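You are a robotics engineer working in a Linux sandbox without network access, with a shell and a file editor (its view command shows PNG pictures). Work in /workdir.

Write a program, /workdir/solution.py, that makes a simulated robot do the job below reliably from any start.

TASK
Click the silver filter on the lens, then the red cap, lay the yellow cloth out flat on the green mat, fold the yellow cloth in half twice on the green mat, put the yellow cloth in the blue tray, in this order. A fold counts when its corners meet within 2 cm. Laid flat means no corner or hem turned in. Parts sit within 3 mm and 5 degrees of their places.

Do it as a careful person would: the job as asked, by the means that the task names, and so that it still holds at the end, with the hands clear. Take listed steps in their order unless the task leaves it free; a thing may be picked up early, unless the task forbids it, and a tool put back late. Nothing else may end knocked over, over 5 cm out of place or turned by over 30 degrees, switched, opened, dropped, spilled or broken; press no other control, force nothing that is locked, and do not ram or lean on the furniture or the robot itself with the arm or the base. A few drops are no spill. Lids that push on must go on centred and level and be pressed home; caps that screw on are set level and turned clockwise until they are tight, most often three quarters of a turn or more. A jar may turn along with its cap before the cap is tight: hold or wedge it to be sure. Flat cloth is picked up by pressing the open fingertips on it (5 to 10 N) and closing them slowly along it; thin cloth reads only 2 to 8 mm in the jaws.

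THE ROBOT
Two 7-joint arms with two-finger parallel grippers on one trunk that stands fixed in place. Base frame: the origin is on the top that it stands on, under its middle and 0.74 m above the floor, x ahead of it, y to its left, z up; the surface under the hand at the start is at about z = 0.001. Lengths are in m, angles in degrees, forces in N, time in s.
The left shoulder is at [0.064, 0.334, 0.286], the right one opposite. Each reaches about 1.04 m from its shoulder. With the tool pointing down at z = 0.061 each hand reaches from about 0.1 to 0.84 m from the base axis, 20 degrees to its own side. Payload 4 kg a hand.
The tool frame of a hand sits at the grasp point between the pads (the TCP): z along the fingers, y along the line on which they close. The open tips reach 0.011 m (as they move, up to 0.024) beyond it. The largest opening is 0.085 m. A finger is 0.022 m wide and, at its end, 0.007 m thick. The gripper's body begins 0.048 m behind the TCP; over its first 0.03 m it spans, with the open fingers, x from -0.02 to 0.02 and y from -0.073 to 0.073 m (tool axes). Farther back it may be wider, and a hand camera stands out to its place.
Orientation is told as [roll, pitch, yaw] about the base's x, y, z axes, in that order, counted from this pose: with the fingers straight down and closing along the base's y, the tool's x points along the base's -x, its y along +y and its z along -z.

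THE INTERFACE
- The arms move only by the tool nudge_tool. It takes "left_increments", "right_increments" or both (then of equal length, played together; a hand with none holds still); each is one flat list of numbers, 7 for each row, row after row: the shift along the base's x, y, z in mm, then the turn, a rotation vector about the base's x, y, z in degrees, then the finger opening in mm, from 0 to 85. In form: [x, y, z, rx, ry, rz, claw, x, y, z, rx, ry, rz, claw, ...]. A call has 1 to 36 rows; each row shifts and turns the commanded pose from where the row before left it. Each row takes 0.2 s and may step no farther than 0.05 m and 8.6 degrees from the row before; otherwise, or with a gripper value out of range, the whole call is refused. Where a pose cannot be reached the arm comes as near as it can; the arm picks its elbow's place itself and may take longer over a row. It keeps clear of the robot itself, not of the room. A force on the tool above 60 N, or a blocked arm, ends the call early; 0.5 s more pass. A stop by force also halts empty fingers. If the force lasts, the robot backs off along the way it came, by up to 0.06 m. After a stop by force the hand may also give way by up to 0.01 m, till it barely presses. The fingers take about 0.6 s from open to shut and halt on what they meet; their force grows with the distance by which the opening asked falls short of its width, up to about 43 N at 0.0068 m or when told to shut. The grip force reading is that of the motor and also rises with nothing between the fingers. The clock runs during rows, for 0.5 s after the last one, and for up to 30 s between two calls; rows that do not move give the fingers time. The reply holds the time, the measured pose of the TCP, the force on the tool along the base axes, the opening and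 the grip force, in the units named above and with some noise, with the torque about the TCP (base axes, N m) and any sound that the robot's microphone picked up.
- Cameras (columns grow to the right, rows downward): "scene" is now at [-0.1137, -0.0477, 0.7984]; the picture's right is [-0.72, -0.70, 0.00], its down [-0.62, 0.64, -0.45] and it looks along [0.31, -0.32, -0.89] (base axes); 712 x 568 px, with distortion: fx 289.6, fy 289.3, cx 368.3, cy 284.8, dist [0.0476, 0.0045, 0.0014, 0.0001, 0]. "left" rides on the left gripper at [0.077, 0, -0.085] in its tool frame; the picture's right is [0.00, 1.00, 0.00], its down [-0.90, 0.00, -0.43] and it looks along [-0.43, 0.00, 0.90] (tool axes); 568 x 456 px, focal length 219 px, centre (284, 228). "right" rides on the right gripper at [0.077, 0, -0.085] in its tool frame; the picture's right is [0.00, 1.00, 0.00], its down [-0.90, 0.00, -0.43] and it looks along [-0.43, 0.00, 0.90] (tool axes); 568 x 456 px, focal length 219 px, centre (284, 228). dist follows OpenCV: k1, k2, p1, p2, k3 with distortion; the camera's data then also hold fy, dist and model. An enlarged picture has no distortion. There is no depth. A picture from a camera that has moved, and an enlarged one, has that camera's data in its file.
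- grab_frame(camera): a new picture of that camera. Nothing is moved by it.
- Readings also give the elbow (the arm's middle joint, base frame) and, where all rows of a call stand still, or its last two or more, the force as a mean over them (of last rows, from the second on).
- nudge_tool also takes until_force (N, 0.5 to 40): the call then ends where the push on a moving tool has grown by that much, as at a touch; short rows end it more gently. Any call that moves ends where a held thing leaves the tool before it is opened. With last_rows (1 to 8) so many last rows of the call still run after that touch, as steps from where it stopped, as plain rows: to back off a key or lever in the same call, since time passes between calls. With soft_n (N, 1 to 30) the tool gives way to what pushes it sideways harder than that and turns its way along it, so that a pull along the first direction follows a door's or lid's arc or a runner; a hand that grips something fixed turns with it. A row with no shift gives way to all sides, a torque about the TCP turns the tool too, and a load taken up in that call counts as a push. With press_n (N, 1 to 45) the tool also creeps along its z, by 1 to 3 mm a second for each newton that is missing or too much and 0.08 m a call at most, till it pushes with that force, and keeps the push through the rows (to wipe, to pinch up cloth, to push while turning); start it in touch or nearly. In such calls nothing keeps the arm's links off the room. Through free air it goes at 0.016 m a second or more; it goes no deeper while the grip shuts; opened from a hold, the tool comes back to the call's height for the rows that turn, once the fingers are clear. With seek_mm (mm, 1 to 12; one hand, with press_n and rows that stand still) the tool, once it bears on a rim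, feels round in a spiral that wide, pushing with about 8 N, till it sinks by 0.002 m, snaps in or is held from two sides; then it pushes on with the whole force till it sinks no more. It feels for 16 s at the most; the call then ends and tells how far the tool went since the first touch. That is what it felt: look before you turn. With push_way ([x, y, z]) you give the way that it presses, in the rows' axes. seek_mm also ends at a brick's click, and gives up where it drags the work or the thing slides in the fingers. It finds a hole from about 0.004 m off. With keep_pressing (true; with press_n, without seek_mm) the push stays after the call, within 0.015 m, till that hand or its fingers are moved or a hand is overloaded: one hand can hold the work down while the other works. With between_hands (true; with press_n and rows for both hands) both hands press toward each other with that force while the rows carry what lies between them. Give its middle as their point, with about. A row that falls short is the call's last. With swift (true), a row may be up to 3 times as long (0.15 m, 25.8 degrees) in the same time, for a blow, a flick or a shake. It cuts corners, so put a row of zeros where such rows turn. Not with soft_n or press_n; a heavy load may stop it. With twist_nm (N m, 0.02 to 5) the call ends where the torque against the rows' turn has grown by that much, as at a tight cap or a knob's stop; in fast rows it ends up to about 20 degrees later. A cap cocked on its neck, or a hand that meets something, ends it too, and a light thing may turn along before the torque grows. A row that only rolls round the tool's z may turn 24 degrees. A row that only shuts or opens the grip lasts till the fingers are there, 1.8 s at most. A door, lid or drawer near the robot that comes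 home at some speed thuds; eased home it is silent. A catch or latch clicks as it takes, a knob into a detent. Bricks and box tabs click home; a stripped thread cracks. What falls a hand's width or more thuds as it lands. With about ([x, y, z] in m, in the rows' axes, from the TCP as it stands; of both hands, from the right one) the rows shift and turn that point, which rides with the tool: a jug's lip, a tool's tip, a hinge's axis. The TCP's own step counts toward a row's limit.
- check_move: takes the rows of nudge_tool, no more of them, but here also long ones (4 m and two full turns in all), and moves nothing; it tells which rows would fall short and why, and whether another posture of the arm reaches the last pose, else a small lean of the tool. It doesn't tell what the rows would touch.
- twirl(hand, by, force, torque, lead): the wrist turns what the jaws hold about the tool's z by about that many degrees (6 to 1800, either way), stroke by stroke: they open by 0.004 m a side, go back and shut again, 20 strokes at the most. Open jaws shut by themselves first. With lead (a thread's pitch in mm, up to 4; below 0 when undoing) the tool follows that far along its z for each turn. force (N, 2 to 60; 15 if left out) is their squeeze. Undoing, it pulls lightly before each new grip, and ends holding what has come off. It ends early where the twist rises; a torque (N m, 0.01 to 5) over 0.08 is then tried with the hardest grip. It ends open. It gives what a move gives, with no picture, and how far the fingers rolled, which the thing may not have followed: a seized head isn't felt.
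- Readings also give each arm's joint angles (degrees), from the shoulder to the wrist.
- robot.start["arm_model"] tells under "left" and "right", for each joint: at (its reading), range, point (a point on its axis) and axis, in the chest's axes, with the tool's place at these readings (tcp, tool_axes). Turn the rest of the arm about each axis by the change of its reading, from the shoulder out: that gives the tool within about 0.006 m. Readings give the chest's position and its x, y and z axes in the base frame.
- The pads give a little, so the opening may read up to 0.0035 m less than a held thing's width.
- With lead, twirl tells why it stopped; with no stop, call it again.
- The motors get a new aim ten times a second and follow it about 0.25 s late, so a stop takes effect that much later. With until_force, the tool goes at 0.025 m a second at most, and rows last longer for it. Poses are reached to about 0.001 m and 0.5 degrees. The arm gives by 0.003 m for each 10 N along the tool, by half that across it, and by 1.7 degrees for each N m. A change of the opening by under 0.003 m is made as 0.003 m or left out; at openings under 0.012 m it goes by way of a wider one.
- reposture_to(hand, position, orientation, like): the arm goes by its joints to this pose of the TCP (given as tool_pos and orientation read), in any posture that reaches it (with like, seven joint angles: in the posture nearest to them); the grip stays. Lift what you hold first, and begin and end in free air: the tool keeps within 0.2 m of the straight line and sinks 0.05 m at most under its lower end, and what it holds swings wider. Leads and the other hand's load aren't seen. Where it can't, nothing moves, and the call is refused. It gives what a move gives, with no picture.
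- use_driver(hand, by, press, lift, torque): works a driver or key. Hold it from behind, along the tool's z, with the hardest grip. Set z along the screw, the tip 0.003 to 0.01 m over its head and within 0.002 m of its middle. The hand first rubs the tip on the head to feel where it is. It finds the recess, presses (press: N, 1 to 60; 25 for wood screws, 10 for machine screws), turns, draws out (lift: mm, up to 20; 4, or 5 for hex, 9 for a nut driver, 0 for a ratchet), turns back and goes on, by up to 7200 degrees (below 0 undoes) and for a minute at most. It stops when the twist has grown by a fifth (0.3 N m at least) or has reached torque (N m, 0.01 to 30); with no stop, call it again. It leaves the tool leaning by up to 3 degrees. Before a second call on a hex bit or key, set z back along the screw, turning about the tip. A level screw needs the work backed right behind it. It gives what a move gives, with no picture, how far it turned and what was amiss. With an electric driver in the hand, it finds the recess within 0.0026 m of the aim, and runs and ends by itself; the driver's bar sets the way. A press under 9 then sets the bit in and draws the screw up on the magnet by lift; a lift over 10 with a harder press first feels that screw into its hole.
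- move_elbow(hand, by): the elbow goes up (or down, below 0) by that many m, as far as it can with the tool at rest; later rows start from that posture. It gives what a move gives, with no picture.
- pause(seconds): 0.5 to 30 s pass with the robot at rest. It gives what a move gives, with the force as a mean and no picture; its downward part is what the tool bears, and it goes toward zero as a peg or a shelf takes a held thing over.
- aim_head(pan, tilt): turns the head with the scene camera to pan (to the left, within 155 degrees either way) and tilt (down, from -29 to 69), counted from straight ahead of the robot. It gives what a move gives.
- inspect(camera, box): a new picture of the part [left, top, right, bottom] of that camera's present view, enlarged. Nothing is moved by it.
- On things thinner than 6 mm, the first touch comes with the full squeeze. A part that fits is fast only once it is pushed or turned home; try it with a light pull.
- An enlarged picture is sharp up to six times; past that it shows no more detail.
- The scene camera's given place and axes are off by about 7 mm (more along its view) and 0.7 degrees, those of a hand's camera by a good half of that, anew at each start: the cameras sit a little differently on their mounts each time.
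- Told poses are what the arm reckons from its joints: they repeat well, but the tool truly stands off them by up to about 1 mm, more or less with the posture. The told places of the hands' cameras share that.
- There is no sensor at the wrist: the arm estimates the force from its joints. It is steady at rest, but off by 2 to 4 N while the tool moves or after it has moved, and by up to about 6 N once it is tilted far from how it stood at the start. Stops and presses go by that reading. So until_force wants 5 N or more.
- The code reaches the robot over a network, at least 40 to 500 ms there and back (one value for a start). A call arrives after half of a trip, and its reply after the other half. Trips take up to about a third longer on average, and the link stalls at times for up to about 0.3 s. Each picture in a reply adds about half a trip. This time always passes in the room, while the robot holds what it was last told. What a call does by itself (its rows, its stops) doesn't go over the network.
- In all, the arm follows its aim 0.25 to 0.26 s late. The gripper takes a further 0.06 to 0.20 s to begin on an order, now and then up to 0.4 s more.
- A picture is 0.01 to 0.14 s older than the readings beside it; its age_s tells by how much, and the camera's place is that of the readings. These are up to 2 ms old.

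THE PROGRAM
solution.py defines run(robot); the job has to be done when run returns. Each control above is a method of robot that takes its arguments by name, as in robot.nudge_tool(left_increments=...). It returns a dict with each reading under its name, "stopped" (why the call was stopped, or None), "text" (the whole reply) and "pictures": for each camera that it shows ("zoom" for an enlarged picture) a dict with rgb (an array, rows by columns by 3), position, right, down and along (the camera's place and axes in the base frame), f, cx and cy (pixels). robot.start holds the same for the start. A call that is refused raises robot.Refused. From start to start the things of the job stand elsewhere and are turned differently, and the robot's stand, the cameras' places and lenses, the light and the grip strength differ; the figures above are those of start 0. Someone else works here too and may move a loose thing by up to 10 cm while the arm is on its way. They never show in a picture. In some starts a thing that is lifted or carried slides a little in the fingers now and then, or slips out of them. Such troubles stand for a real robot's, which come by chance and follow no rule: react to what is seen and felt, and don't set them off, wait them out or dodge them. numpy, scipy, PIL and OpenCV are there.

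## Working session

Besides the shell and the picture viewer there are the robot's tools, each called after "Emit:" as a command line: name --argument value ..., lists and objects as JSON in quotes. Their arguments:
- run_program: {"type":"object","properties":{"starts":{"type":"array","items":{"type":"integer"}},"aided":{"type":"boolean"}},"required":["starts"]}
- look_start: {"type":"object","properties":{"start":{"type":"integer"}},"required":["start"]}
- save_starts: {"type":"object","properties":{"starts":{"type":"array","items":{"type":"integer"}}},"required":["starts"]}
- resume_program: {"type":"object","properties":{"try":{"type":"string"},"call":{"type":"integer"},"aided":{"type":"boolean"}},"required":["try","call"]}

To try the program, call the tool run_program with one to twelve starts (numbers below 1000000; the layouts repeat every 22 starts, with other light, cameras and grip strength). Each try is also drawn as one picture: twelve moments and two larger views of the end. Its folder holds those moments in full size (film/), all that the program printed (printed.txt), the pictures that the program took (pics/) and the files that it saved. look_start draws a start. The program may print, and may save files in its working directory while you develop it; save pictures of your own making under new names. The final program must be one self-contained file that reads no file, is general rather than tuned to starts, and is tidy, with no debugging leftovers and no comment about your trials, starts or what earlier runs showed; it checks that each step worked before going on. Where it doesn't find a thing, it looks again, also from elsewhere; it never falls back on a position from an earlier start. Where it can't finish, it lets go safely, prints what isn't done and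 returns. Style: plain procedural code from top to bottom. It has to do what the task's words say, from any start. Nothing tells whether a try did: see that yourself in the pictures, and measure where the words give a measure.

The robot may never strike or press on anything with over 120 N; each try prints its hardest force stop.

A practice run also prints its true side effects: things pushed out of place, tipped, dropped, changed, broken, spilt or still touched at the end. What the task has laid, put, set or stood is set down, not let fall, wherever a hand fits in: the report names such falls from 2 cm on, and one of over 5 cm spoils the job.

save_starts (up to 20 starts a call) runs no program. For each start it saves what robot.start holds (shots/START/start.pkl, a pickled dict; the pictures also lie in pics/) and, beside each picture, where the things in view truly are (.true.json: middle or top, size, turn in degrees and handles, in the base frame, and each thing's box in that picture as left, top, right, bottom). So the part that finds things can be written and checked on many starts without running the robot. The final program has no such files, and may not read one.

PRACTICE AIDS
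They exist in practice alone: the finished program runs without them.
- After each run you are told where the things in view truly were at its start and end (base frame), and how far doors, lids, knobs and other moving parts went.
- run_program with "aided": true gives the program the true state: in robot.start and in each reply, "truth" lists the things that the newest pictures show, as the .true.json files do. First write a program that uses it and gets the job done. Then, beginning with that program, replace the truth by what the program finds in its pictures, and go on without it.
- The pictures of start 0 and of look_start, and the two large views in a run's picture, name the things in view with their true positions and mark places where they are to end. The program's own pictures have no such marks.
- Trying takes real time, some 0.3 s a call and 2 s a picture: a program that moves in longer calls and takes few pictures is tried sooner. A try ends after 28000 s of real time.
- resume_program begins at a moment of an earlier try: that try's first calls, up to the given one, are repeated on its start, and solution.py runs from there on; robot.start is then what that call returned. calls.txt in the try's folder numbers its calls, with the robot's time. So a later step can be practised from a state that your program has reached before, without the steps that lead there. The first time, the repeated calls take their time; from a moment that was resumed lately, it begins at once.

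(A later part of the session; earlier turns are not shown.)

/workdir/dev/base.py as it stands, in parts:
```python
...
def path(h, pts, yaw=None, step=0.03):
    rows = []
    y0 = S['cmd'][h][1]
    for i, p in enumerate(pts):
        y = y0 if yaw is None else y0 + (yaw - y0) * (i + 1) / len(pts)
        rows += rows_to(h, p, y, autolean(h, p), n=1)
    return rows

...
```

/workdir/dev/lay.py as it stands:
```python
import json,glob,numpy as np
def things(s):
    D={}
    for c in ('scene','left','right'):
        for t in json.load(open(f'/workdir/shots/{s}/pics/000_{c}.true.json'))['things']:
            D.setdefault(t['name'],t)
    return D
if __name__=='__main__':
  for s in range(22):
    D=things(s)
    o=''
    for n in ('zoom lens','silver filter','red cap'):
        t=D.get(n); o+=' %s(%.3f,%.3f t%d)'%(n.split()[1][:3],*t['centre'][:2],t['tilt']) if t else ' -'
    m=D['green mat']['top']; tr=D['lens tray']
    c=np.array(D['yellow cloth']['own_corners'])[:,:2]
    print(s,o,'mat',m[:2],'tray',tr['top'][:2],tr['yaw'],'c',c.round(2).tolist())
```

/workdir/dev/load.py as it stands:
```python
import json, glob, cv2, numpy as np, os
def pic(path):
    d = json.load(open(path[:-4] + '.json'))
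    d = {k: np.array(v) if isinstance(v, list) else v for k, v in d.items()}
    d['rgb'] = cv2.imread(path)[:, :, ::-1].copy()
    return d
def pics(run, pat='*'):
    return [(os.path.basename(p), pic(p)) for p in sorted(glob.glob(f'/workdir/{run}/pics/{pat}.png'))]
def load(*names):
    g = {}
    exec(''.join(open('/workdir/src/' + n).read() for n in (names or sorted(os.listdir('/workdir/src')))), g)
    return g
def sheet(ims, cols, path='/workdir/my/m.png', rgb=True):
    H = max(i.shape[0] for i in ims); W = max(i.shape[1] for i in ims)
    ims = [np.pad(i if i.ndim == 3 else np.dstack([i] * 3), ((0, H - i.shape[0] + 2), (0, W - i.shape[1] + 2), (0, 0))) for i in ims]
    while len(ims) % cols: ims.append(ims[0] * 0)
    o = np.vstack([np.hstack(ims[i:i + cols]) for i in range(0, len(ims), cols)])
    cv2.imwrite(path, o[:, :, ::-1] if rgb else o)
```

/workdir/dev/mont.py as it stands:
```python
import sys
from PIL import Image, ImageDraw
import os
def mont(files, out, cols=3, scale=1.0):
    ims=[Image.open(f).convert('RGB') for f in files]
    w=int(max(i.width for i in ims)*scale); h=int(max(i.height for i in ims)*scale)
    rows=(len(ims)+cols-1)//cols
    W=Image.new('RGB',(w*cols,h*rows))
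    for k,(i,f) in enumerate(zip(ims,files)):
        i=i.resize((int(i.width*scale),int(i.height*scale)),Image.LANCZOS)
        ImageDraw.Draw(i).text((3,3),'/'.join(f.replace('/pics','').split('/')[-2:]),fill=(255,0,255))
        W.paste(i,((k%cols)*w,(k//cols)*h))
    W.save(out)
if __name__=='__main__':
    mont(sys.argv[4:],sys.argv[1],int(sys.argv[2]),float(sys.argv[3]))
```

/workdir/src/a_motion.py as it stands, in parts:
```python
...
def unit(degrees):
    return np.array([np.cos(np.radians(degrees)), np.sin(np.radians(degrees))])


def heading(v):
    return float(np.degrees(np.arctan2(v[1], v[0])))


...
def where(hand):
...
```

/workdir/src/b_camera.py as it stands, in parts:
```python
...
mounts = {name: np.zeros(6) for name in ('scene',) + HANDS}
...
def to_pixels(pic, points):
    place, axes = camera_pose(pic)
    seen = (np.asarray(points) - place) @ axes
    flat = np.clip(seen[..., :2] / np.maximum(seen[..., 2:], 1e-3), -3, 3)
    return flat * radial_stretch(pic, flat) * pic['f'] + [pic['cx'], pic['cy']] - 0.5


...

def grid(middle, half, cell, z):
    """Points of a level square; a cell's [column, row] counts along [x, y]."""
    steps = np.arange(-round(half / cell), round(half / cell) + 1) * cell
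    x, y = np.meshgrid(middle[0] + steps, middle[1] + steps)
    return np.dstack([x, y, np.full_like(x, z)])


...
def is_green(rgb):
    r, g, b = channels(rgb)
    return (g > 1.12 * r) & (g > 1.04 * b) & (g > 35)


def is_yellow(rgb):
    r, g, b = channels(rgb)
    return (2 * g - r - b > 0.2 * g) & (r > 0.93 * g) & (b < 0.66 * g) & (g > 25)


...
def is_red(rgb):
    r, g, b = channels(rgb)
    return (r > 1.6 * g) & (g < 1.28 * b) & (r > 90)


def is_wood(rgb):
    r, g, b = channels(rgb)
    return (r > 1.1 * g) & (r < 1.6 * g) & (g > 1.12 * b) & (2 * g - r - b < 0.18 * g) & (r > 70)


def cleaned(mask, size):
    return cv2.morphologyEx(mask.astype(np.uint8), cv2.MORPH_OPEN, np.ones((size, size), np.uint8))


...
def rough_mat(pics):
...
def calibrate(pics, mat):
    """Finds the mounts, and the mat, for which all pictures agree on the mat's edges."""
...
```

```bash
cd /workdir && cat dev/base.py | sed -n 1,400p
```

```text
import numpy as np, cv2, time, pickle
from scipy.spatial.transform import Rotation as Rot
np.set_printoptions(precision=4, suppress=True, linewidth=160)

DOWN = np.diag([-1.0, 1.0, -1.0])
BASE = {'left': np.array([0.06, 0.33]), 'right': np.array([0.06, -0.33])}
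S = {}

def rot(yaw, lean=(0, 0)):
    """lean: horizontal vector (deg), the way the fingers point"""
    return (Rot.from_rotvec([lean[1], -lean[0], 0], degrees=True) * Rot.from_euler('z', yaw, degrees=True)).as_matrix() @ DOWN

def state(h):
    r = S['r']
    p = np.array(r[h + '_tool_pos'])
    R = Rot.from_euler('xyz', r[h + '_orientation'], degrees=True).as_matrix() @ DOWN
    z = R[:, 2]
    a = np.degrees(np.arccos(np.clip(-z[2], -1, 1)))
    lean = z[:2] / max(np.linalg.norm(z[:2]), 1e-9) * a
    Y = rot(0, lean).T @ R
    yaw = np.degrees(np.arctan2(Y[0, 1], Y[1, 1]))
    w = p - 0.31 * z
    az = np.degrees(np.arctan2(w[1] - BASE[h][1], w[0] - BASE[h][0]))
    j7 = r[h + '_joint angles'][6]
    guess = az + 180 + (j7 if h == 'right' else -j7)
    yaw += 360 * np.round((guess - yaw) / 360)
    return p, yaw, lean

def note(r):
    if 'left_tool_pos' in r:
        S['r'] = r
        S['cmd'] = {h: state(h) for h in BASE}
    return r

def init(robot):
    S['robot'] = robot
    if 'left_tool_pos' in robot.start:
        note(robot.start)
    else:
        note(robot.pause(seconds=0.5))
    S['grip'] = {h: min(85.0, 1000 * S['r'][h + '_gripper_width']) for h in BASE}
    for h in BASE:
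        if S['r'][h + '_grip_force'] > 10: S['grip'][h] = 0.0

def rows_to(h, p=None, yaw=None, lean=None, grip=None, step=0.04, turn=8.0, n=None):
    p0, y0, l0 = S['cmd'][h]
    p = p0 if p is None else np.array(p, float)
    yaw = y0 if yaw is None else yaw
    lean = l0 if lean is None else np.array(lean, float)
    g = S['grip'][h] if grip is None else grip
    if n is None:
        n = max(1, int(np.ceil(np.linalg.norm(p - p0) / step)), int(np.ceil(np.hypot(yaw - y0, 1.2 * np.linalg.norm(lean - l0)) / turn)))
    rows = []
    R = rot(y0, l0)
    for i in range(1, n + 1):
        R1 = rot(y0 + (yaw - y0) * i / n, l0 + (lean - l0) * i / n)
        rows.append(list((p - p0) * 1000 / n) + list(Rot.from_matrix(R1 @ R.T).as_rotvec(degrees=True)) + [g])
        R = R1
    S['cmd'][h] = (p, yaw, lean)
    S['grip'][h] = g
    return rows

def play(left=None, right=None, **kw):
    n = max(len(left or []), len(right or []))
    r = None
    for i in range(0, n, 36):
        a = {}
        for h, rows in (('left', left), ('right', right)):
            if rows:
                rows = rows + [[0] * 6 + [rows[-1][6]]] * (n - len(rows))
                a[h + '_increments'] = [float(v) for row in rows[i:i + 36] for v in row]
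        r = note(S['robot'].nudge_tool(**a, **kw))
        extra = [l for l in r['text'].split('\n') if not l.startswith(('time', 'left_', 'right_', 'chest', 'head', 'left joints', 'right joints'))]
        if extra and 'as much as was asked' not in extra[0]: print('   !', r['time'], extra)
        if r['stopped']:
            break
    return r

def go(h, p=None, yaw=None, lean=None, grip=None, step=0.04, turn=8.0, n=None, **kw):
    return play(**{h: rows_to(h, p, yaw, lean, grip, step, turn, n)}, **kw)

def say(h, tag=''):
    r = S['r']
    p, yaw, lean = state(h)
    print(tag, 't', r['time'], h, p, 'yaw %.1f' % yaw, lean.round(1), 'F', r[h + '_force'], 'w', r[h + '_gripper_width'], r[h + '_grip_force'], 'q', r[h + '_joint angles'])

def truth(r, name='yellow cloth'):
    for t in r.get('truth', []):
        if t['name'] == name:
            return t

def snap(cam, target=None, mag=1.0):
    robot = S['robot']
    if target is None:
        r = robot.grab_frame(camera=cam)
    else:
        if cam == 'scene':
            P = S.get('scene') or robot.grab_frame(camera='scene')['pictures']['scene']
            S['scene'] = P
            d = np.array(target) - P['position']
            W, H = 712, 568
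            u = P['cx'] + P['f'] * (d @ P['right']) / (d @ P['along'])
            v = P['cy'] + P['f'] * (d @ P['down']) / (d @ P['along'])
        else:
            p, yaw, lean = state(cam)
            R = rot(yaw, lean)
            d = R.T @ (np.array(target) - p) - [0.077, 0, -0.085]
            W, H = 568, 456
            z = d @ [-0.43, 0, 0.90]
            u = 284 + 219 * d[1] / z
            v = 228 + 219 * (d @ [-0.9, 0, -0.43]) / z
        w, hh = W / mag, H / mag
        u = np.clip(u - w / 2, 0, W - w); v = np.clip(v - hh / 2, 0, H - hh)
        r = robot.inspect(camera=cam, box=[int(u), int(v), int(u + w), int(v + hh)])
    t = truth(r)
    if t: print('   cloth', t['own_corners'], t['lies_open'], 'top', t['top_z'])
    S['T'] = t or S.get('T')
    return r

def touch(h, force=6.0, depth=0.04):
    p = S['cmd'][h][0]
    return go(h, p - [0, 0, depth], step=0.004, until_force=force)

def pinch(h, press=7.0, n=8):
    g0 = S['grip'][h]
    rows = [[0] * 6 + [g0]] * 2 + [[0] * 6 + [g0 * (1 - (i + 1) / n)] for i in range(n)] + [[0] * 6 + [0]] * 2
    S['grip'][h] = 0.0
    return play(**{h: rows}, press_n=press, push_way=[0, 0, -1])

def unit(a):
    return np.array([np.cos(np.radians(a)), np.sin(np.radians(a))])

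def autolean(h, p, lo=0.275, hi=0.70):
    d = np.array(p[:2]) - BASE[h]
    r = np.linalg.norm(d)
    for a in sorted(range(-50, 61), key=abs):
        w = np.hypot(r - 0.31 * np.sin(np.radians(a)), p[2] + 0.31 * np.cos(np.radians(a)) - 0.286)
        if lo <= w <= hi and r - 0.31 * np.sin(np.radians(a)) > 0.2:
            return a * d / r
    return 60 * d / r

def path(h, pts, yaw=None, step=0.03):
    rows = []
    y0 = S['cmd'][h][1]
    for i, p in enumerate(pts):
        y = y0 if yaw is None else y0 + (yaw - y0) * (i + 1) / len(pts)
        rows += rows_to(h, p, y, autolean(h, p), n=1)
    return rows

def line(a, b, n):
    return [np.array(a) + (np.array(b) - np.array(a)) * (i + 1) / n for i in range(n)]

def unpinch(h, to=30, press=4.0, n=4):
    rows = [[0] * 6 + [0]] * 2 + [[0] * 6 + [to * (i + 1) / n] for i in range(n)] + [[0] * 6 + [to]]
    S['grip'][h] = to
    return play(**{h: rows}, press_n=press, push_way=[0, 0, -1])

def overview(h='right', c=(0.3, -0.4)):
    p = np.array([c[0] - 0.1, c[1], 0.36])
    go(h, S['cmd'][h][0] * [1, 1, 0] + [0, 0, max(0.12, S['cmd'][h][0][2])])
    go(h, p, 180 if h == 'right' else 180, [-10, 0], grip=85)
    return snap(h, [c[0], c[1], 0], 1.3)

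TIP = 0.024
def wrist_dist(h, tip, yaw, lean):
    w = np.array(tip) - 0.334 * rot(yaw, lean)[:, 2]
    return np.linalg.norm(w - [*BASE[h], 0.286]), np.linalg.norm(w[:2] - BASE[h])

def planelean(h, tip, yaw, lo=0.27, hi=0.71):
    for a in sorted(range(-45, 46), key=abs):
        d, r = wrist_dist(h, tip, yaw, a * unit(yaw))
        if lo <= d <= hi and r > 0.2:
            return a * unit(yaw)
    print('no lean', h, tip, yaw)
    return autolean(h, tip)

def tcp(tip, yaw, lean):
    return np.array(tip) - TIP * rot(yaw, lean)[:, 2]

def tip_of(h):
    p, yaw, lean = S['cmd'][h]
    return p + TIP * rot(yaw, lean)[:, 2]

def trows(h, tip, yaw=None, lean=None, **kw):
    yaw = S['cmd'][h][1] if yaw is None else yaw
    lean = S['cmd'][h][2] if lean is None else np.array(lean, float)
    return rows_to(h, tcp(tip, yaw, lean), yaw, lean, **kw)

def tgo(h, tip, yaw=None, lean=None, **kw):
    return play(**{h: trows(h, tip, yaw, lean, **kw)})

def tpath(h, pts, yaw=None, lean=None):
    rows = []
    _, y0, l0 = S['cmd'][h]
    yaw = y0 if yaw is None else yaw
    lean = autolean(h, pts[-1]) if lean is None else np.array(lean)
    for i, p in enumerate(pts):
        f = (i + 1) / len(pts)
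        rows += trows(h, p, y0 + (yaw - y0) * f, l0 + (lean - l0) * f, n=1)
    return rows

def grab(items, op=34, press=9.0, n=5, pics=True):
    rows = {}
    for h, (xy, yaw) in items.items():
        lean = planelean(h, [*xy, 0.003], yaw)
        t = tip_of(h)
        rows[h] = (trows(h, [t[0], t[1], 0.09]) if t[2] < 0.08 else []) + trows(h, [*xy, 0.09], yaw, lean, grip=op)
    play(**rows)
    play(**{h: trows(h, [*xy, 0.02]) for h, (xy, yaw) in items.items()})
    for h in items:
        for k in range(3):
            touch(h); pinch(h, press, n=n); say(h, 'pinch')
            if S['r'][h + '_gripper_width'] > 0.001: break
            unpinch(h, op); go(h, S['cmd'][h][0] + [0, 0, 0.012])
        if pics: snap(h, S['cmd'][h][0], 2.5)

def release(hs, op=34, pics=True, press=4.0):
    for h in hs:
        touch(h); unpinch(h, op, press); say(h, 'unpinch')
        go(h, S['cmd'][h][0] + [0, 0, 0.08])
        if pics: snap(h, S['cmd'][h][0] * [1, 1, 0], 2.5)

def pinch3(h, inward=None, press=9.0, n=4):
    g0 = S['grip'][h]
    v = np.zeros(2) if inward is None else unit(inward)
    gs = [g0 - (g0 - 12) * (i + 1) / n for i in range(n)] + [0]
    rows = [[0] * 6 + [g0]] * 2
    last = g0
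    for g in gs:
        rows.append([*(v * (last - g) / 2), 0, 0, 0, 0, g]); last = g
    rows += [[0] * 7]
    S['grip'][h] = 0.0
    return play(**{h: rows}, press_n=press, push_way=[0, 0, -1])

def unpinch3(h, inward=None, to=34, press=4.0, n=4):
    v = np.zeros(2) if inward is None else unit(inward)
    gs = [12] + [12 + (to - 12) * (i + 1) / n for i in range(n)]
    rows = [[0] * 7] * 2
    last = 0
    for g in gs:
        rows.append([*(v * (last - g) / 2), 0, 0, 0, 0, g]); last = g
    rows += [[0] * 6 + [to]]
    S['grip'][h] = to
    return play(**{h: rows}, press_n=press, push_way=[0, 0, -1])

def grab(items, op=34, press=9.0, pics=True):
    rows = {}
    for h, (xy, yaw, inward) in items.items():
        lean = planelean(h, [*xy, 0.003], yaw)
        t = tip_of(h)
        rows[h] = (trows(h, [t[0], t[1], 0.09]) if t[2] < 0.08 else []) + trows(h, [*xy, 0.09], yaw, lean, grip=op)
    play(**rows)
    play(**{h: trows(h, [*v[0], 0.016]) for h, v in items.items()})
    for h, (xy, yaw, inward) in items.items():
        for k in range(3):
            touch(h); pinch3(h, inward, press); say(h, 'pinch'); print('   M', S['r'][h + '_moment'])
            if pics: snap(h, S['cmd'][h][0], 2.5)
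            if S['r'][h + '_gripper_width'] > 0.001: break
            unpinch3(h, inward, op); go(h, S['cmd'][h][0] + [0, 0, 0.012])
        else:
            raise SystemExit

def release(items, op=34, pics=True, press=4.0):
    for h, inward in items.items():
        touch(h); unpinch3(h, inward, op, press); say(h, 'unpinch')
        go(h, S['cmd'][h][0] + [0, 0, 0.08])
        if pics: snap(h, S['cmd'][h][0] * [1, 1, 0], 2.5)

def overview(h='right', c=(0.3, -0.4)):
    p = np.array([c[0], c[1] + 0.04, 0.36])
    go(h, S['cmd'][h][0] * [1, 1, 0] + [0, 0, max(0.12, S['cmd'][h][0][2])])
    go(h, p, 90, [0, -20], grip=85)
    return snap(h, [c[0], c[1], 0], 1.6)


def corners():
    r = S['robot'].grab_frame(camera='scene')
    t = truth(r)
    print('   cloth', t['own_corners'], t['lies_open'], 'top', t['top_z'])
    return np.array(t['own_corners'])[:, :2]

def ang(v):
    return np.degrees(np.arctan2(v[1], v[0]))

def arc(a, b, top, n, z1=0.014):
    a = np.array(a, float); b = np.array(b, float)
    out = []
    for i in range(1, n + 1):
        s = i / n
        p = a + (b - a) * s
        p[2] = a[2] + (z1 - a[2]) * s + top * min(1, 1.15 * (1 - abs(2 * s - 1)))
        out.append(p)
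    return out

def grab2(items, op=34, press=9.0, n=4):
    rows = {}
    for h, (xy, yaw, inward) in items.items():
        lean = planelean(h, [*xy, 0.003], yaw)
        t = tip_of(h)
        rows[h] = (trows(h, [t[0], t[1], 0.09]) if t[2] < 0.08 else []) + trows(h, [*xy, 0.09], yaw, lean, grip=op)
    play(**rows)
    play(**{h: trows(h, [*v[0], 0.012]) for h, v in items.items()})
    play(**{h: trows(h, [*v[0], 0.004], n=2) for h, v in items.items()})
    rows = {}
    for h, (xy, yaw, inward) in items.items():
        v = np.zeros(2) if inward is None else unit(inward)
        gs = [op - (op - 12) * (i + 1) / n for i in range(n)] + [0]
        rows[h] = [[0] * 6 + [op]] * 4
        last = op
        for g in gs:
            rows[h].append([*(v * (last - g) / 2), 0, 0, 0, 0, g]); last = g
        rows[h] += [[0] * 7]
        S['grip'][h] = 0.0
    play(**rows, press_n=press, push_way=[0, 0, -1])
    for h in items: say(h, 'pinch')

def ext(w):
    return 24 + 57 * (np.sqrt(1 - ((w / 2 - 5.86) / 57) ** 2) - 0.9947)

def close_rows(op, inward, dg=7):
    v = np.zeros(2) if inward is None else unit(inward)
    n = int(np.ceil((op - 12) / dg))
    gs = [op - (op - 12) * (i + 1) / n for i in range(n)] + [0]
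    rows = [[0] * 6 + [op]] * 4
    last = op
    for g in gs:
        rows.append([*(v * (last - g) / 2), ext(g) - ext(last), 0, 0, 0, g]); last = g
    return rows + [[0] * 7]

def grab2(items, op=34, press=9.0):
    rows = {}
    for h, (xy, yaw, inward) in items.items():
        lean = planelean(h, [*xy, 0.003], yaw)
        t = tip_of(h)
        rows[h] = (trows(h, [t[0], t[1], 0.09]) if t[2] < 0.08 else []) + trows(h, [*xy, 0.09], yaw, lean, grip=op)
    play(**rows)
    dz = (ext(op) - 24) / 1000
    play(**{h: trows(h, [*v[0], 0.016 + dz]) for h, v in items.items()})
    play(**{h: trows(h, [*v[0], 0.004 + dz], n=2) for h, v in items.items()})
    rows = {}
    for h, (xy, yaw, inward) in items.items():
        rows[h] = close_rows(op, inward)
        S['grip'][h] = 0.0
    play(**rows, press_n=press, push_way=[0, 0, -1])
    for h in items: say(h, 'pinch')

def sweep_rows(h, out, to=30, by=0.03, z=0.007):
    """open with the rear finger still, then sweep outward"""
    t = tip_of(h); v = np.array([*unit(out), 0])
    rows = trows(h, t + v * 0.003, grip=12, n=1) + trows(h, t + v * to / 2000, grip=to, n=2)
    rows += trows(h, [*(t + v * (to / 2000 + by))[:2], z], n=4)
    rows += trows(h, tip_of(h) + [0, 0, 0.07], n=3)
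    return rows

def gaps(pairs):
    t = truth(S['robot'].grab_frame(camera='scene')); C = np.array(t['own_corners'])
    print('GAPS', [((C[i] - C[j]) * 1000).round().tolist() for i, j in pairs], t['lies_open'], t['top_z'])

def open_rows(op, inward, dg=7):
    v = np.zeros(2) if inward is None else unit(inward)
    n = int(np.ceil((op - 12) / dg))
    gs = [12] + [12 + (op - 12) * (i + 1) / n for i in range(n)]
    rows = [[0] * 7] * 3
    last = 0
    for g in gs:
        rows.append([*(v * (last - g) / 2), ext(g) - ext(last), 0, 0, 0, g]); last = g
    return rows + [[0] * 6 + [op]]

def release2(items, op=40, press=4.0):
    rows = {h: open_rows(op, inward) for h, inward in items.items()}
    for h in items: S['grip'][h] = op
    play(**rows, press_n=press, push_way=[0, 0, -1])
    for h in items: say(h, 'unpinch')
    play(**{h: trows(h, tip_of(h) + [0, 0, 0.08]) for h in items})

def both(R, L, yr=None, yl=None, lr=(0, 0), ll=(0, 0)):
    return play(right=tpath('right', R, yr, lr), left=tpath('left', L, yl, ll))

def poly(a, pts, step=0.016):
    out = []
    a = np.array(a, float)
    for b in pts:
        out += line(a, b, max(1, int(np.ceil(np.linalg.norm(np.array(b) - a) / step)))); a = np.array(b, float)
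    return out

def carry(pts, step=0.016, **kw):
    pr, pl = tip_of('right'), tip_of('left')
    m = (pr + pl) / 2
    P = poly(m, pts, step)
    return both([p + pr - m for p in P], [p + pl - m for p in P], **kw)

def lean_for(h, tip, lo=0.275, hi=0.715):
    d = np.array(tip[:2]) - BASE[h]
    r = np.linalg.norm(d)
    a = np.radians(sorted(np.arange(-50, 60, 0.5), key=abs))
    out = r - 0.334 * np.sin(a)
    w = np.hypot(out, tip[2] + 0.334 * np.cos(a) - 0.286)
    ok = (w >= lo) & (w <= hi) & (out > 0.2)
    return np.degrees(a[np.argmax(ok)] if ok.any() else a[-1]) * d / r
```

```bash
cd /workdir && cat dev/p2.py dev/c1.py dev/c2.py; python3 dev/lay.py | cut -c1-190
```

```text
def show(r):
    print('     ', [l for l in r['text'].split('\n') if not l.startswith(('time', 'left_', 'right_', 'chest', 'head', 'left joints', 'right joints'))])

def run(robot):
    init(robot)
    h = 'right'
    F = np.array(truth(robot.start, 'silver filter')['centre']); L = np.array(truth(robot.start, 'zoom lens')['centre']); C = np.array(truth(robot.start, 'red cap')['centre'])
    go('left', [0.35, 0.3, 0.3])
    yaw = 180
    go(h, [F[0] - 0.05, F[1], 0.082], yaw, [0, 0], grip=85); snap(h); snap(h, [F[0], F[1], 0.02], 2.5)
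    go(h, [L[0] - 0.05, L[1], 0.126]); snap(h); snap(h, [L[0], L[1], 0.066], 2.5)
    go(h, [F[0], F[1], 0.126], grip=66)
    go(h, [F[0], F[1], 0.025]); say(h)
    play(right=rows_to(h, grip=0) * 2); say(h); snap(h)
    go(h, [F[0], F[1], 0.14]);
    go(h, [L[0] - 0.05, L[1], 0.126]); snap(h); r = snap(h, [L[0], L[1], 0.066], 2.5); print(truth(r, 'silver filter'))
    go(h, [L[0] + 0.002, L[1], 0.126]); go(h, [L[0] + 0.002, L[1], 0.097])
    for i in range(22):
        r = go(h, S['cmd'][h][0] - [0, 0, 0.0015]); show(r); r = note(robot.pause(seconds=0.5)); print('down', r[h + '_tool_pos'], r[h + '_orientation'], r[h + '_force'], r[h + '_moment'], r[h + '_gripper_width'])
        if r[h + '_force'][2] > 30: break
    r = snap(h); print(truth(r, 'silver filter'), truth(r, 'zoom lens'))
    go(h, S['cmd'][h][0] + [0, 0, 0.012]); r = note(robot.pause(seconds=0.5)); say(h)
    r = snap(h); print(truth(r, 'silver filter'), truth(r, 'zoom lens'))
    go(h, S['cmd'][h][0] - [0, 0, 0.02], step=0.003, until_force=6); say(h)
    play(right=rows_to(h, grip=70) * 2)
    go(h, S['cmd'][h][0] + [0, 0, 0.06])
    go(h, [L[0] - 0.05, L[1], 0.146]); r = snap(h, [L[0], L[1], 0.08], 2.5); print(truth(r, 'silver filter'), truth(r, 'zoom lens'))
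    snap('scene', L, 6)
def run(r):
    begin(r)
    m = np.array(truth(robot.start, 'green mat')['top'])
    A = m[1] < -0.2
    yc = -0.36 if A else -0.0
    def view(h, x, y, yaw, z=0.30):
        return wound(h, [x, y, z, yaw, *(-20 * unit(yaw))])
    def shot(h):
        say(h); robot.grab_frame(camera=h)
    travel({'left': leaning('left', [0.35, 0.25, 0.3], 120)})
    for yaw in (90, 180, 270):
        travel({'right': view('right', 0.33 if yaw == 180 else 0.3, (yc if A else -0.12) + (0.04 if yaw == 90 else -0.04 if yaw == 270 else 0), yaw)}); shot('right')
        robot.inspect(camera='right', box=[106, 60, 462, 346])
    yp = -0.06 if A else -0.45
    travel({'right': view('right', 0.24, yp - 0.04, 270, 0.26)}); shot('right')
    robot.inspect(camera='right', box=[106, 60, 462, 346])
    travel({'right': leaning('right', [0.3, -0.6, 0.25], 180)})
    robot.grab_frame(camera='scene')
    for yaw in (90, 180, 250):
        travel({'left': view('left', 0.33 if yaw == 180 else 0.3, -0.13 if A else 0.05, yaw, 0.26)}); shot('left')
def run(r):
    begin(r)
    T = {t['name']: t for t in robot.start['truth']}
    def sw(h, p):
        p = wound(h, p); t0 = readings['time']; swing(h, p); say(h, '%.1f' % (readings['time'] - t0)); print('      like', np.round(elbow_up_joints(h, p)))
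    sw('left', [0.36, 0.33, 0.33, 90, 0, 0])
    sw('right', [0.3, -0.32, 0.3, 90, 0, -20]); picture('right')
    sw('right', [0.3, -0.40, 0.3, 270, 0, 20]); picture('right')
    for n, z in (('zoom lens', 0.066), ('silver filter', 0.022), ('red cap', 0.014)):
        c = np.array(T[n]['centre']); c[2] = z
        if c[0] > 0.15:
            sw('right', [c[0] - 0.07, c[1], 0.16, 180, 0, 0])
            move({'right': [at_height(where('right'), z + 0.04)]})
            picture('right', c, 2.5)
            move({'right': [at_height(where('right'), 0.16)]})
    sw('right', [0.25, -0.2, 0.2, 140, -40, 35]); picture('right'); picture('right', [0, 0, 0.15], 1.5)
    sw('right', [0.36, -0.5, 0.3, 180, 0, 0])
    sw('left', [0.24, 0.2, 0.2, 220, -40, -35]); picture('left'); picture('left', [0, 0, 0.15], 1.5)
0  len(0.356,-0.072 t0) fil(0.258,-0.094 t0) cap(0.036,-0.140 t3) mat [0.228, -0.43] tray [0.14, -0.83] -93.0 c [[0.08, -0.45], [0.16, -0.63], [0.35, -0.38], [0.37, -0.28]]
1  len(0.279,-0.128 t0) fil(0.104,-0.129 t0) cap(0.191,-0.051 t0) mat [0.228, -0.43] tray [0.116, -0.829] -92.0 c [[0.04, -0.46], [0.14, -0.63], [0.29, -0.35], [0.31, -0.25]]
2  len(0.224,-0.127 t0) fil(0.352,-0.070 t0) cap(0.133,-0.030 t0) mat [0.228, -0.43] tray [0.195, -0.834] -86.0 c [[0.06, -0.48], [0.18, -0.63], [0.3, -0.33], [0.3, -0.23]]
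3  len(0.227,-0.059 t0) fil(0.128,-0.099 t0) cap(0.020,-0.126 t0) mat [0.228, -0.43] tray [0.145, -0.835] -87.0 c [[0.1, -0.55], [0.24, -0.68], [0.32, -0.38], [0.31, -0.28]]
4  len(0.031,-0.120 t0) fil(0.328,-0.086 t0) cap(0.101,-0.037 t0) mat [0.228, -0.43] tray [0.108, -0.834] -89.0 c [[0.16, -0.56], [0.33, -0.66], [0.34, -0.34], [0.3, -0.25]]
5  len(0.299,-0.083 t0) fil(0.148,-0.071 t0) cap(0.052,-0.103 t0) mat [0.228, -0.43] tray [0.142, -0.843] -88.0 c [[0.14, -0.51], [0.32, -0.6], [0.3, -0.28], [0.26, -0.19]]
6  len(0.150,-0.025 t0) fil(0.165,-0.125 t0) cap(0.010,-0.111 t0) mat [0.228, -0.43] tray [0.104, -0.839] -91.0 c [[0.05, -0.47], [0.19, -0.61], [0.28, -0.31], [0.27, -0.21]]
7  len(0.348,-0.041 t0) fil(0.174,-0.042 t0) cap(0.083,-0.083 t0) mat [0.228, -0.38] tray [0.158, -0.793] -89.0 c [[0.12, -0.52], [0.3, -0.6], [0.27, -0.29], [0.23, -0.19]]
8  len(0.320,-0.108 t0) fil(0.175,-0.077 t0) cap(0.033,-0.103 t0) mat [0.228, -0.43] tray [0.244, -0.833] -88.0 c [[0.09, -0.48], [0.2, -0.64], [0.34, -0.36], [0.35, -0.25]]
9  len(0.220,-0.100 t0) fil(0.315,-0.089 t0) cap(0.056,-0.096 t0) mat [0.228, -0.43] tray [0.137, -0.838] -89.0 c [[0.06, -0.55], [0.21, -0.68], [0.28, -0.37], [0.26, -0.27]]
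10  len(0.255,-0.070 t0) fil(0.011,-0.098 t3) cap(0.167,0.002 t0) mat [0.228, -0.38] tray [0.137, -0.777] -89.0 c [[0.1, -0.44], [0.24, -0.57], [0.32, -0.27], [0.31, -0.16]]
11  len(0.290,-0.135 t0) fil(0.143,-0.120 t0) cap(0.167,0.017 t0) mat [0.228, -0.43] tray [0.16, -0.837] -90.0 c [[0.06, -0.53], [0.21, -0.66], [0.28, -0.36], [0.27, -0.25]]
12  len(0.211,-0.022 t0) fil(0.109,0.015 t0) cap(0.030,-0.094 t3) mat [0.228, -0.38] tray [0.116, -0.776] -92.0 c [[0.1, -0.43], [0.24, -0.58], [0.33, -0.28], [0.33, -0.18]]
13  len(0.218,-0.102 t0) fil(0.383,-0.082 t0) cap(0.118,-0.020 t0) mat [0.228, -0.43] tray [0.142, -0.832] -95.0 c [[0.11, -0.52], [0.27, -0.63], [0.31, -0.32], [0.28, -0.22]]
14  len(0.224,-0.127 t0) fil(0.390,-0.061 t0) cap(0.077,-0.094 t0) mat [0.228, -0.43] tray [0.168, -0.824] -90.0 c [[0.1, -0.51], [0.26, -0.64], [0.31, -0.33], [0.29, -0.22]]
15  len(0.247,-0.045 t3) fil(0.051,0.086 t0) cap(0.146,0.046 t0) mat [0.228, -0.33] tray [0.156, -0.736] -89.0 c [[0.11, -0.4], [0.23, -0.57], [0.37, -0.29], [0.38, -0.18]]
16  len(0.327,-0.115 t0) fil(0.238,-0.057 t0) cap(0.063,-0.083 t0) mat [0.228, -0.43] tray [0.14, -0.829] -87.0 c [[0.06, -0.53], [0.2, -0.67], [0.29, -0.37], [0.28, -0.27]]
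17  len(0.316,-0.112 t0) fil(0.220,-0.070 t0) cap(0.136,-0.069 t0) mat [0.228, -0.43] tray [0.256, -0.835] -85.0 c [[0.1, -0.44], [0.2, -0.62], [0.36, -0.35], [0.38, -0.25]]
18  len(0.270,0.001 t0) fil(0.131,0.046 t0) cap(0.123,-0.033 t0) mat [0.228, -0.33] tray [0.137, -0.74] -87.0 c [[0.16, -0.43], [0.35, -0.51], [0.32, -0.2], [0.27, -0.1]]
19  len(0.258,-0.101 t0) fil(0.188,-0.049 t0) cap(0.019,-0.102 t0) mat [0.228, -0.43] tray [0.148, -0.835] -90.0 c [[0.1, -0.49], [0.24, -0.63], [0.33, -0.33], [0.32, -0.22]]
20  len(0.355,-0.100 t0) fil(0.073,-0.121 t0) cap(0.182,-0.106 t0) mat [0.228, -0.43] tray [0.13, -0.835] -88.0 c [[0.1, -0.48], [0.19, -0.66], [0.37, -0.4], [0.4, -0.3]]
21  len(0.221,-0.414 t0) fil(0.351,-0.466 t0) cap(0.262,-0.517 t0) mat [0.172, -0.07] tray [0.306, 0.344] 88.0 c [[0.24, 0.06], [0.05, 0.13], [0.1, -0.18], [0.16, -0.27]]
```

View /workdir/start0/pics/000_scene.png

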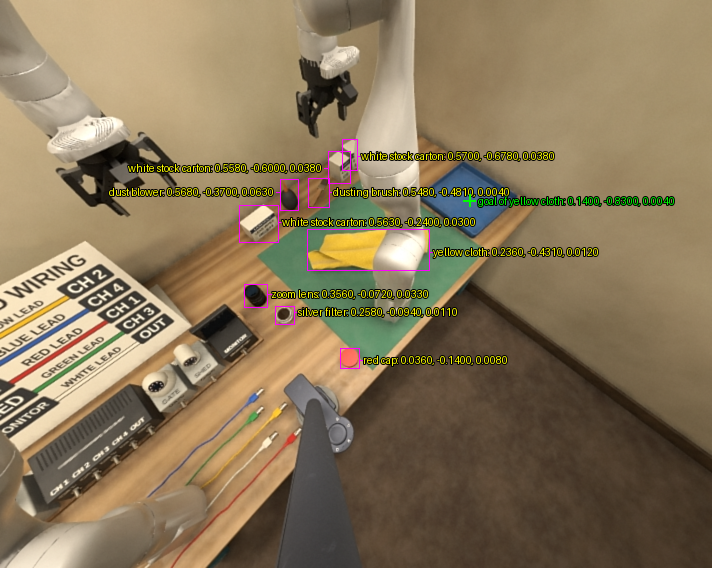

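```bash
cd /workdir && ls runs/038_start0/pics/*.png runs/037_start48/pics/*.png | xargs -n1 basename | tr '\n' ' '; python3 dev/mont.py my/m.png 3 0.8 runs/038_start0/pics/0{03,05,11,16}_*.png $(ls runs/037_start48/pics/*_left.png | sed -n 2p) $(ls runs/037_start21/pics/*_right.png | sed -n 5p)
```

```text
000_left.png 000_right.png 000_scene.png 004_right.png 005_zoom.png 007_right.png 008_zoom.png 011_right.png 012_zoom.png 014_right.png 015_zoom.png 018_scene.png 020_left.png 023_left.png 025_left.png 000_left.png 000_right.png 000_scene.png 004_right.png 007_right.png 011_zoom.png 016_zoom.png 020_right.png 021_zoom.png 025_left.png 026_zoom.png Traceback (most recent call last):
  File "/workdir/dev/mont.py", line 15, in <module>
    mont(sys.argv[4:],sys.argv[1],int(sys.argv[2]),float(sys.argv[3]))
    ~~~~^^^^^^^^^^^^^^^^^^^^^^^^^^^^^^^^^^^^^^^^^^^^^^^^^^^^^^^^^^^^^^
  File "/workdir/dev/mont.py", line 5, in mont
    ims=[Image.open(f).convert('RGB') for f in files]
         ~~~~~~~~~~^^^
    fp = builtins.open(filename, "rb")
FileNotFoundError: [Errno 2] No such file or directory: 'runs/038_start0/pics/003_*.png'
```

View /workdir/my/m.png

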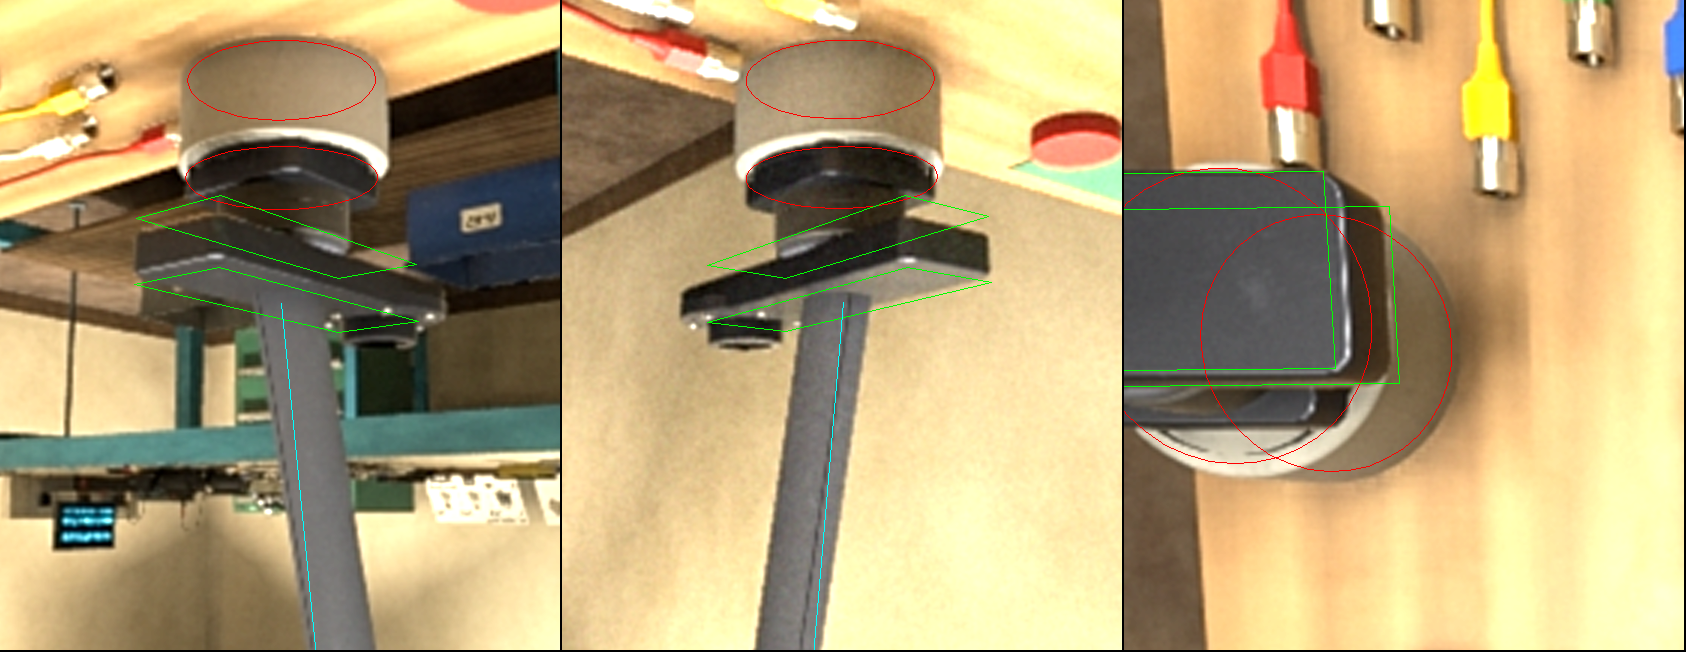

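```bash
cd /workdir && python3 dev/mont.py my/m.png 3 0.8 runs/038_start0/pics/0{04,11,16}_*.png runs/037_start48/pics/020_left.png runs/037_start48/pics/014_right.png runs/037_start21/pics/004_right.png
```

```text
(no output)
```

View /workdir/my/m.png

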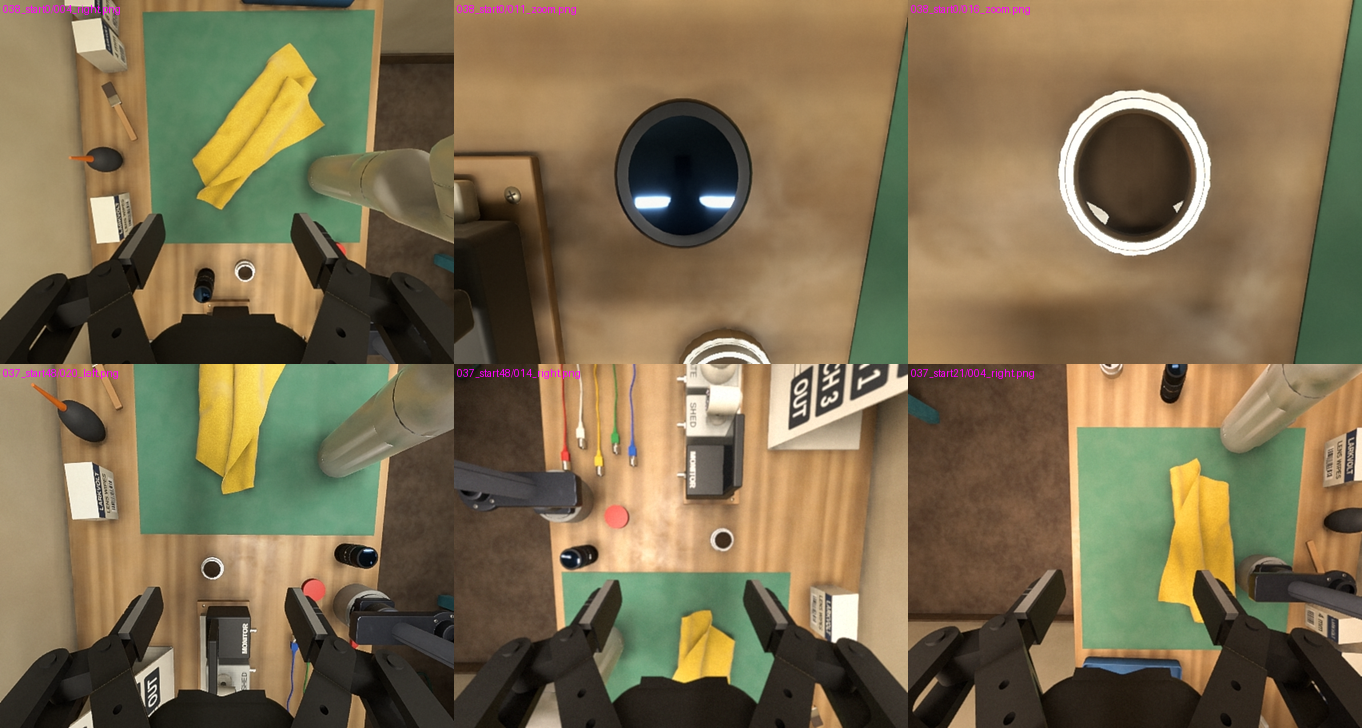

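```bash
cd /workdir && python3 - <<'EOF'
import re
p='src/b_camera.py'
s=open(p).read()
s=s.replace('''def grid(middle, half, cell, z):''','''def in_view(pic, points):
    """Whether the points lie in the picture, clear of the camera's own open gripper."""
    pixels = to_pixels(pic, points)
    inside = np.all((pixels > 1) & (pixels < np.array(pic['rgb'].shape[1::-1]) - 2), axis=-1)
    sideways, downward = np.moveaxis((pixels - [pic['cx'], pic['cy']]) / pic['f'], -1, 0)
    return inside & ((pic['name'] == 'scene') | (downward < np.where(np.abs(sideways) < 0.34, 0.66, 0.15)))


def grid(middle, half, cell, z):''')
s=s.replace('''def cleaned(mask, size):''','''def is_bare(rgb):
    return is_wood(rgb) | is_green(rgb) | is_yellow(rgb)


def cleaned(mask, size):''')
open(p,'w').write(s)
EOF
cat > src/c_parts.py <<'EOF'


# ---------------------------------------------------------------- finding the lens, the filter and the cap

SIZE = {'lens': (0.023, 0.066), 'filter': (0.025, 0.022), 'cap': (0.025, 0.014)}      # radius, height


def likeness(name, pic, places, top):
    """From 0 to 1: how well this picture shows the part at each of the places, with its top at this height."""
    radius, height = SIZE[name]
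    around = np.array([unit(angle) for angle in range(0, 360, 30)])
    far = (places - pic['position'][:2]) @ around.T > 0

    def ring(size, z):
        points = np.dstack([places[:, None] + size * around, np.broadcast_to(z, far.shape)])
        return sample(pic, points)
    outline = np.where(far, top, 0.0)
    outer, inner = ring(radius + 0.009, outline), ring(radius - 0.008, np.where(far, top, top - height))
    light = np.median(outer.sum(axis=2), axis=1)[:, None]
    if name == 'cap':
        score = is_red(inner).mean(axis=1) * (1 - is_red(outer).mean(axis=1))
    elif name == 'lens':
        score = (inner.sum(axis=2) < 0.5 * light).mean(axis=1) * is_bare(outer).mean(axis=1)
    else:
        glass, rim = ring(0.011, top).astype(float), ring(radius - 0.003, top).astype(float)
        silver = (rim[..., 2] > 0.62 * rim[..., 0]) & (rim.sum(axis=2) > 0.85 * light) & ~is_green(rim)
        score = (glass.sum(axis=2) < 0.7 * light).mean(axis=1) * silver.mean(axis=1) * is_bare(outer).mean(axis=1)
    return score * in_view(pic, np.column_stack([places, np.full(len(places), top)]))


def find_part(name, pics, near=(0.2, -0.1), within=0.6, top=None):
    """The place where the pictures show the part, or None."""
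    top = SIZE[name][1] if top is None else top
    points = grid(near, within, 0.0025, top)
    telling = [is_red(view) if name == 'cap' else ~is_bare(view) | (view.sum(axis=2) < 230)
               for view in (sample(pic, points) for pic in pics)]
    hits = np.sum([mask & in_view(pic, points) for mask, pic in zip(telling, pics)], axis=0)
    bare = np.sum([is_bare(sample(pic, points)) for pic in pics], axis=0)
    nearby = cv2.dilate((bare >= min(2, len(pics))).astype(np.uint8), np.ones((31, 31), np.uint8))
    places = points[(hits >= min(2, len(pics))) & (nearby > 0)][:32000, :2]
    if len(places) == 0:
        return None
    score = np.sort([likeness(name, pic, places, top) for pic in pics], axis=0)[-3:].mean(axis=0)
    best = (score > 0.9 * score.max()) & (np.linalg.norm(places - places[np.argmax(score)], axis=1) < 0.015)
    find_part.debug = places, score
    return places[best].mean(axis=0) if score.max() > 0.45 else None


def rim_centre(pic, near, radius, top):
    """The exact middle of a round top, from the half of its rim that stands against the background, or None."""
    cell, reach = 0.0003, 40
    points = grid(near, radius + (reach + 4) * cell, cell, top)
    view = cv2.GaussianBlur(np.sqrt(sample(pic, points).astype(np.float32)), (0, 0), 1.5)
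    slope_y, slope_x = np.gradient(view, axis=(0, 1))
    middle = len(view) // 2
    edges = []
    for angle in heading(near - pic['position'][:2]) + np.arange(-88, 89, 4):
        x, y = unit(angle)
        across = np.linalg.norm(slope_x * x + slope_y * y, axis=2)
        edges.append(cv2.getRectSubPix(np.float32(across), (2 * reach + 1,) * 2,
                                       (middle + x * radius / cell, middle + y * radius / cell)))
    score = np.sqrt(edges).mean(axis=0)
    row, column = np.unravel_index(np.argmax(score), score.shape)
    rim_centre.debug = score.max(), np.mean(np.array(edges)[:, row, column] > 0.25), np.percentile(np.array(edges)[:, row, column], 20)
    if np.mean(np.array(edges)[:, row, column] > 0.25) < 0.7:
        return None
    return near + cell * (np.array([column, row]) - reach)
EOF
cat > dev/t1.py <<'EOF'
import sys, time; sys.path.insert(0,'/workdir/dev')
from load import *; from lay import things
g=load(); globals().update(g)
np.set_printoptions(precision=4, suppress=True)
for s in (0,21,37,48):
    P=[dict(p,name=n[4:-4]) for n,p in pics(f'runs/037_start{s}') if 'zoom' not in n]
    for m in mounts: mounts[m]=np.zeros(6)
    mat=calibrate(P,rough_mat(P[:3]))
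    T=things(s%22)
    for n,tn in (('lens','zoom lens'),('filter','silver filter'),('cap','red cap')):
        t0=time.time(); p=find_part(n,P); pl,sc=find_part.debug; c=np.array(T[tn]['centre'][:2])
        d=np.linalg.norm(pl-c,axis=1)
        single=[]
        for q in P:
            f=find_part(n,[q],c,0.15)
            pl2,sc2=find_part.debug; d2=np.linalg.norm(pl2-c,axis=1)
            single.append('%.1f/%.1f'%(sc2[d2<0.012].max(initial=0),sc2[d2>0.03].max(initial=0)))
        print(s,n,None if p is None else (p-c)*1000,len(pl),'%.2f other %.2f'%(sc.max(),sc[d>0.03].max(initial=0)),' '.join(single))
EOF
time python3 dev/t1.py
```

```text
0 lens [ 216.   -299.25] 32000 0.81 other 0.81 0.7/0.3 0.9/0.4 1.0/0.4 1.0/0.4 1.0/0.5 0.8/0.4 1.0/0.5 1.0/0.4 1.0/0.4 1.0/0.6 1.0/0.3
0 filter None 32000 0.30 other 0.30 1.0/0.4 0.8/0.2 1.0/0.2 1.0/0.1 0.2/0.2 1.0/0.1 1.0/0.2 1.0/0.2 0.5/0.3 1.0/0.3 0.8/0.3
0 cap [-0.6429 -1.7857] 354 1.00 other 0.06 1.0/0.1 1.0/0.1 1.0/0.0 1.0/0.0 1.0/0.0 1.0/0.0 1.0/0.0 1.0/0.0 1.0/0.0 1.0/0.0 1.0/0.0
21 lens [0.25 2.75] 32000 0.94 other 0.44 0.0/0.4 0.8/0.4 1.0/0.5 0.6/0.4 0.0/0.5 0.8/0.4 0.8/0.4 1.0/0.5 1.0/0.5 0.0/0.0 0.0/0.0
21 filter [0.25 2.25] 32000 0.92 other 0.24 0.8/0.1 0.7/0.1 0.8/0.1 0.0/0.2 1.0/0.0 0.0/0.1 0.5/0.4 0.8/0.2 0.8/0.2 0.0/0.1 0.0/0.1
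21 cap [1.125  0.3333] 317 0.97 other 0.03 1.0/0.0 1.0/0.0 0.8/0.1 0.8/0.1 0.8/0.0 0.8/0.0 1.0/0.0 1.0/0.2 1.0/0.2 1.0/0.2 1.0/0.2
37 lens [ 322.6875 -225.3125] 32000 0.84 other 0.84 0.6/0.4 0.0/0.4 1.0/0.4 0.3/0.4 0.0/0.4 0.0/0.4 0.8/0.3 1.0/0.4 1.0/0.4 1.0/0.4 1.0/0.4
37 filter None 32000 0.28 other 0.28 0.0/0.3 0.0/0.3 1.0/0.3 0.0/0.1 0.0/0.1 0.0/0.1 0.9/0.3 1.0/0.3 0.0/0.0 0.0/0.0 1.0/0.3
37 cap [ 0.5625 -0.375 ] 526 1.00 other 0.20 1.0/0.2 1.0/0.2 1.0/0.2 1.0/0.2 1.0/0.2 1.0/0.2 1.0/0.2 1.0/0.1 0.0/0.0 0.0/0.0 1.0/0.2
48 lens [-0.0476  1.3095] 32000 0.97 other 0.79 1.0/0.8 1.0/0.8 0.9/0.6 0.0/0.1 0.0/0.1 1.0/0.7 1.0/0.4 1.0/0.6 1.0/0.4 0.0/0.1 0.0/0.3
48 filter None 32000 0.43 other 0.43 0.6/0.3 0.0/0.0 1.0/0.3 1.0/0.0 1.0/0.2 1.0/0.0 1.0/0.3 1.0/0.4 1.0/0.3 0.6/0.2 1.0/0.3
48 cap [-1.      0.0682] 740 1.00 other 0.17 1.0/0.2 1.0/0.2 1.0/0.2 1.0/0.2 1.0/0.2 1.0/0.0 1.0/0.1 1.0/0.2 1.0/0.2 1.0/0.0 1.0/0.2
real	0m44.546s
user	0m51.699s
sys	0m4.394s
```

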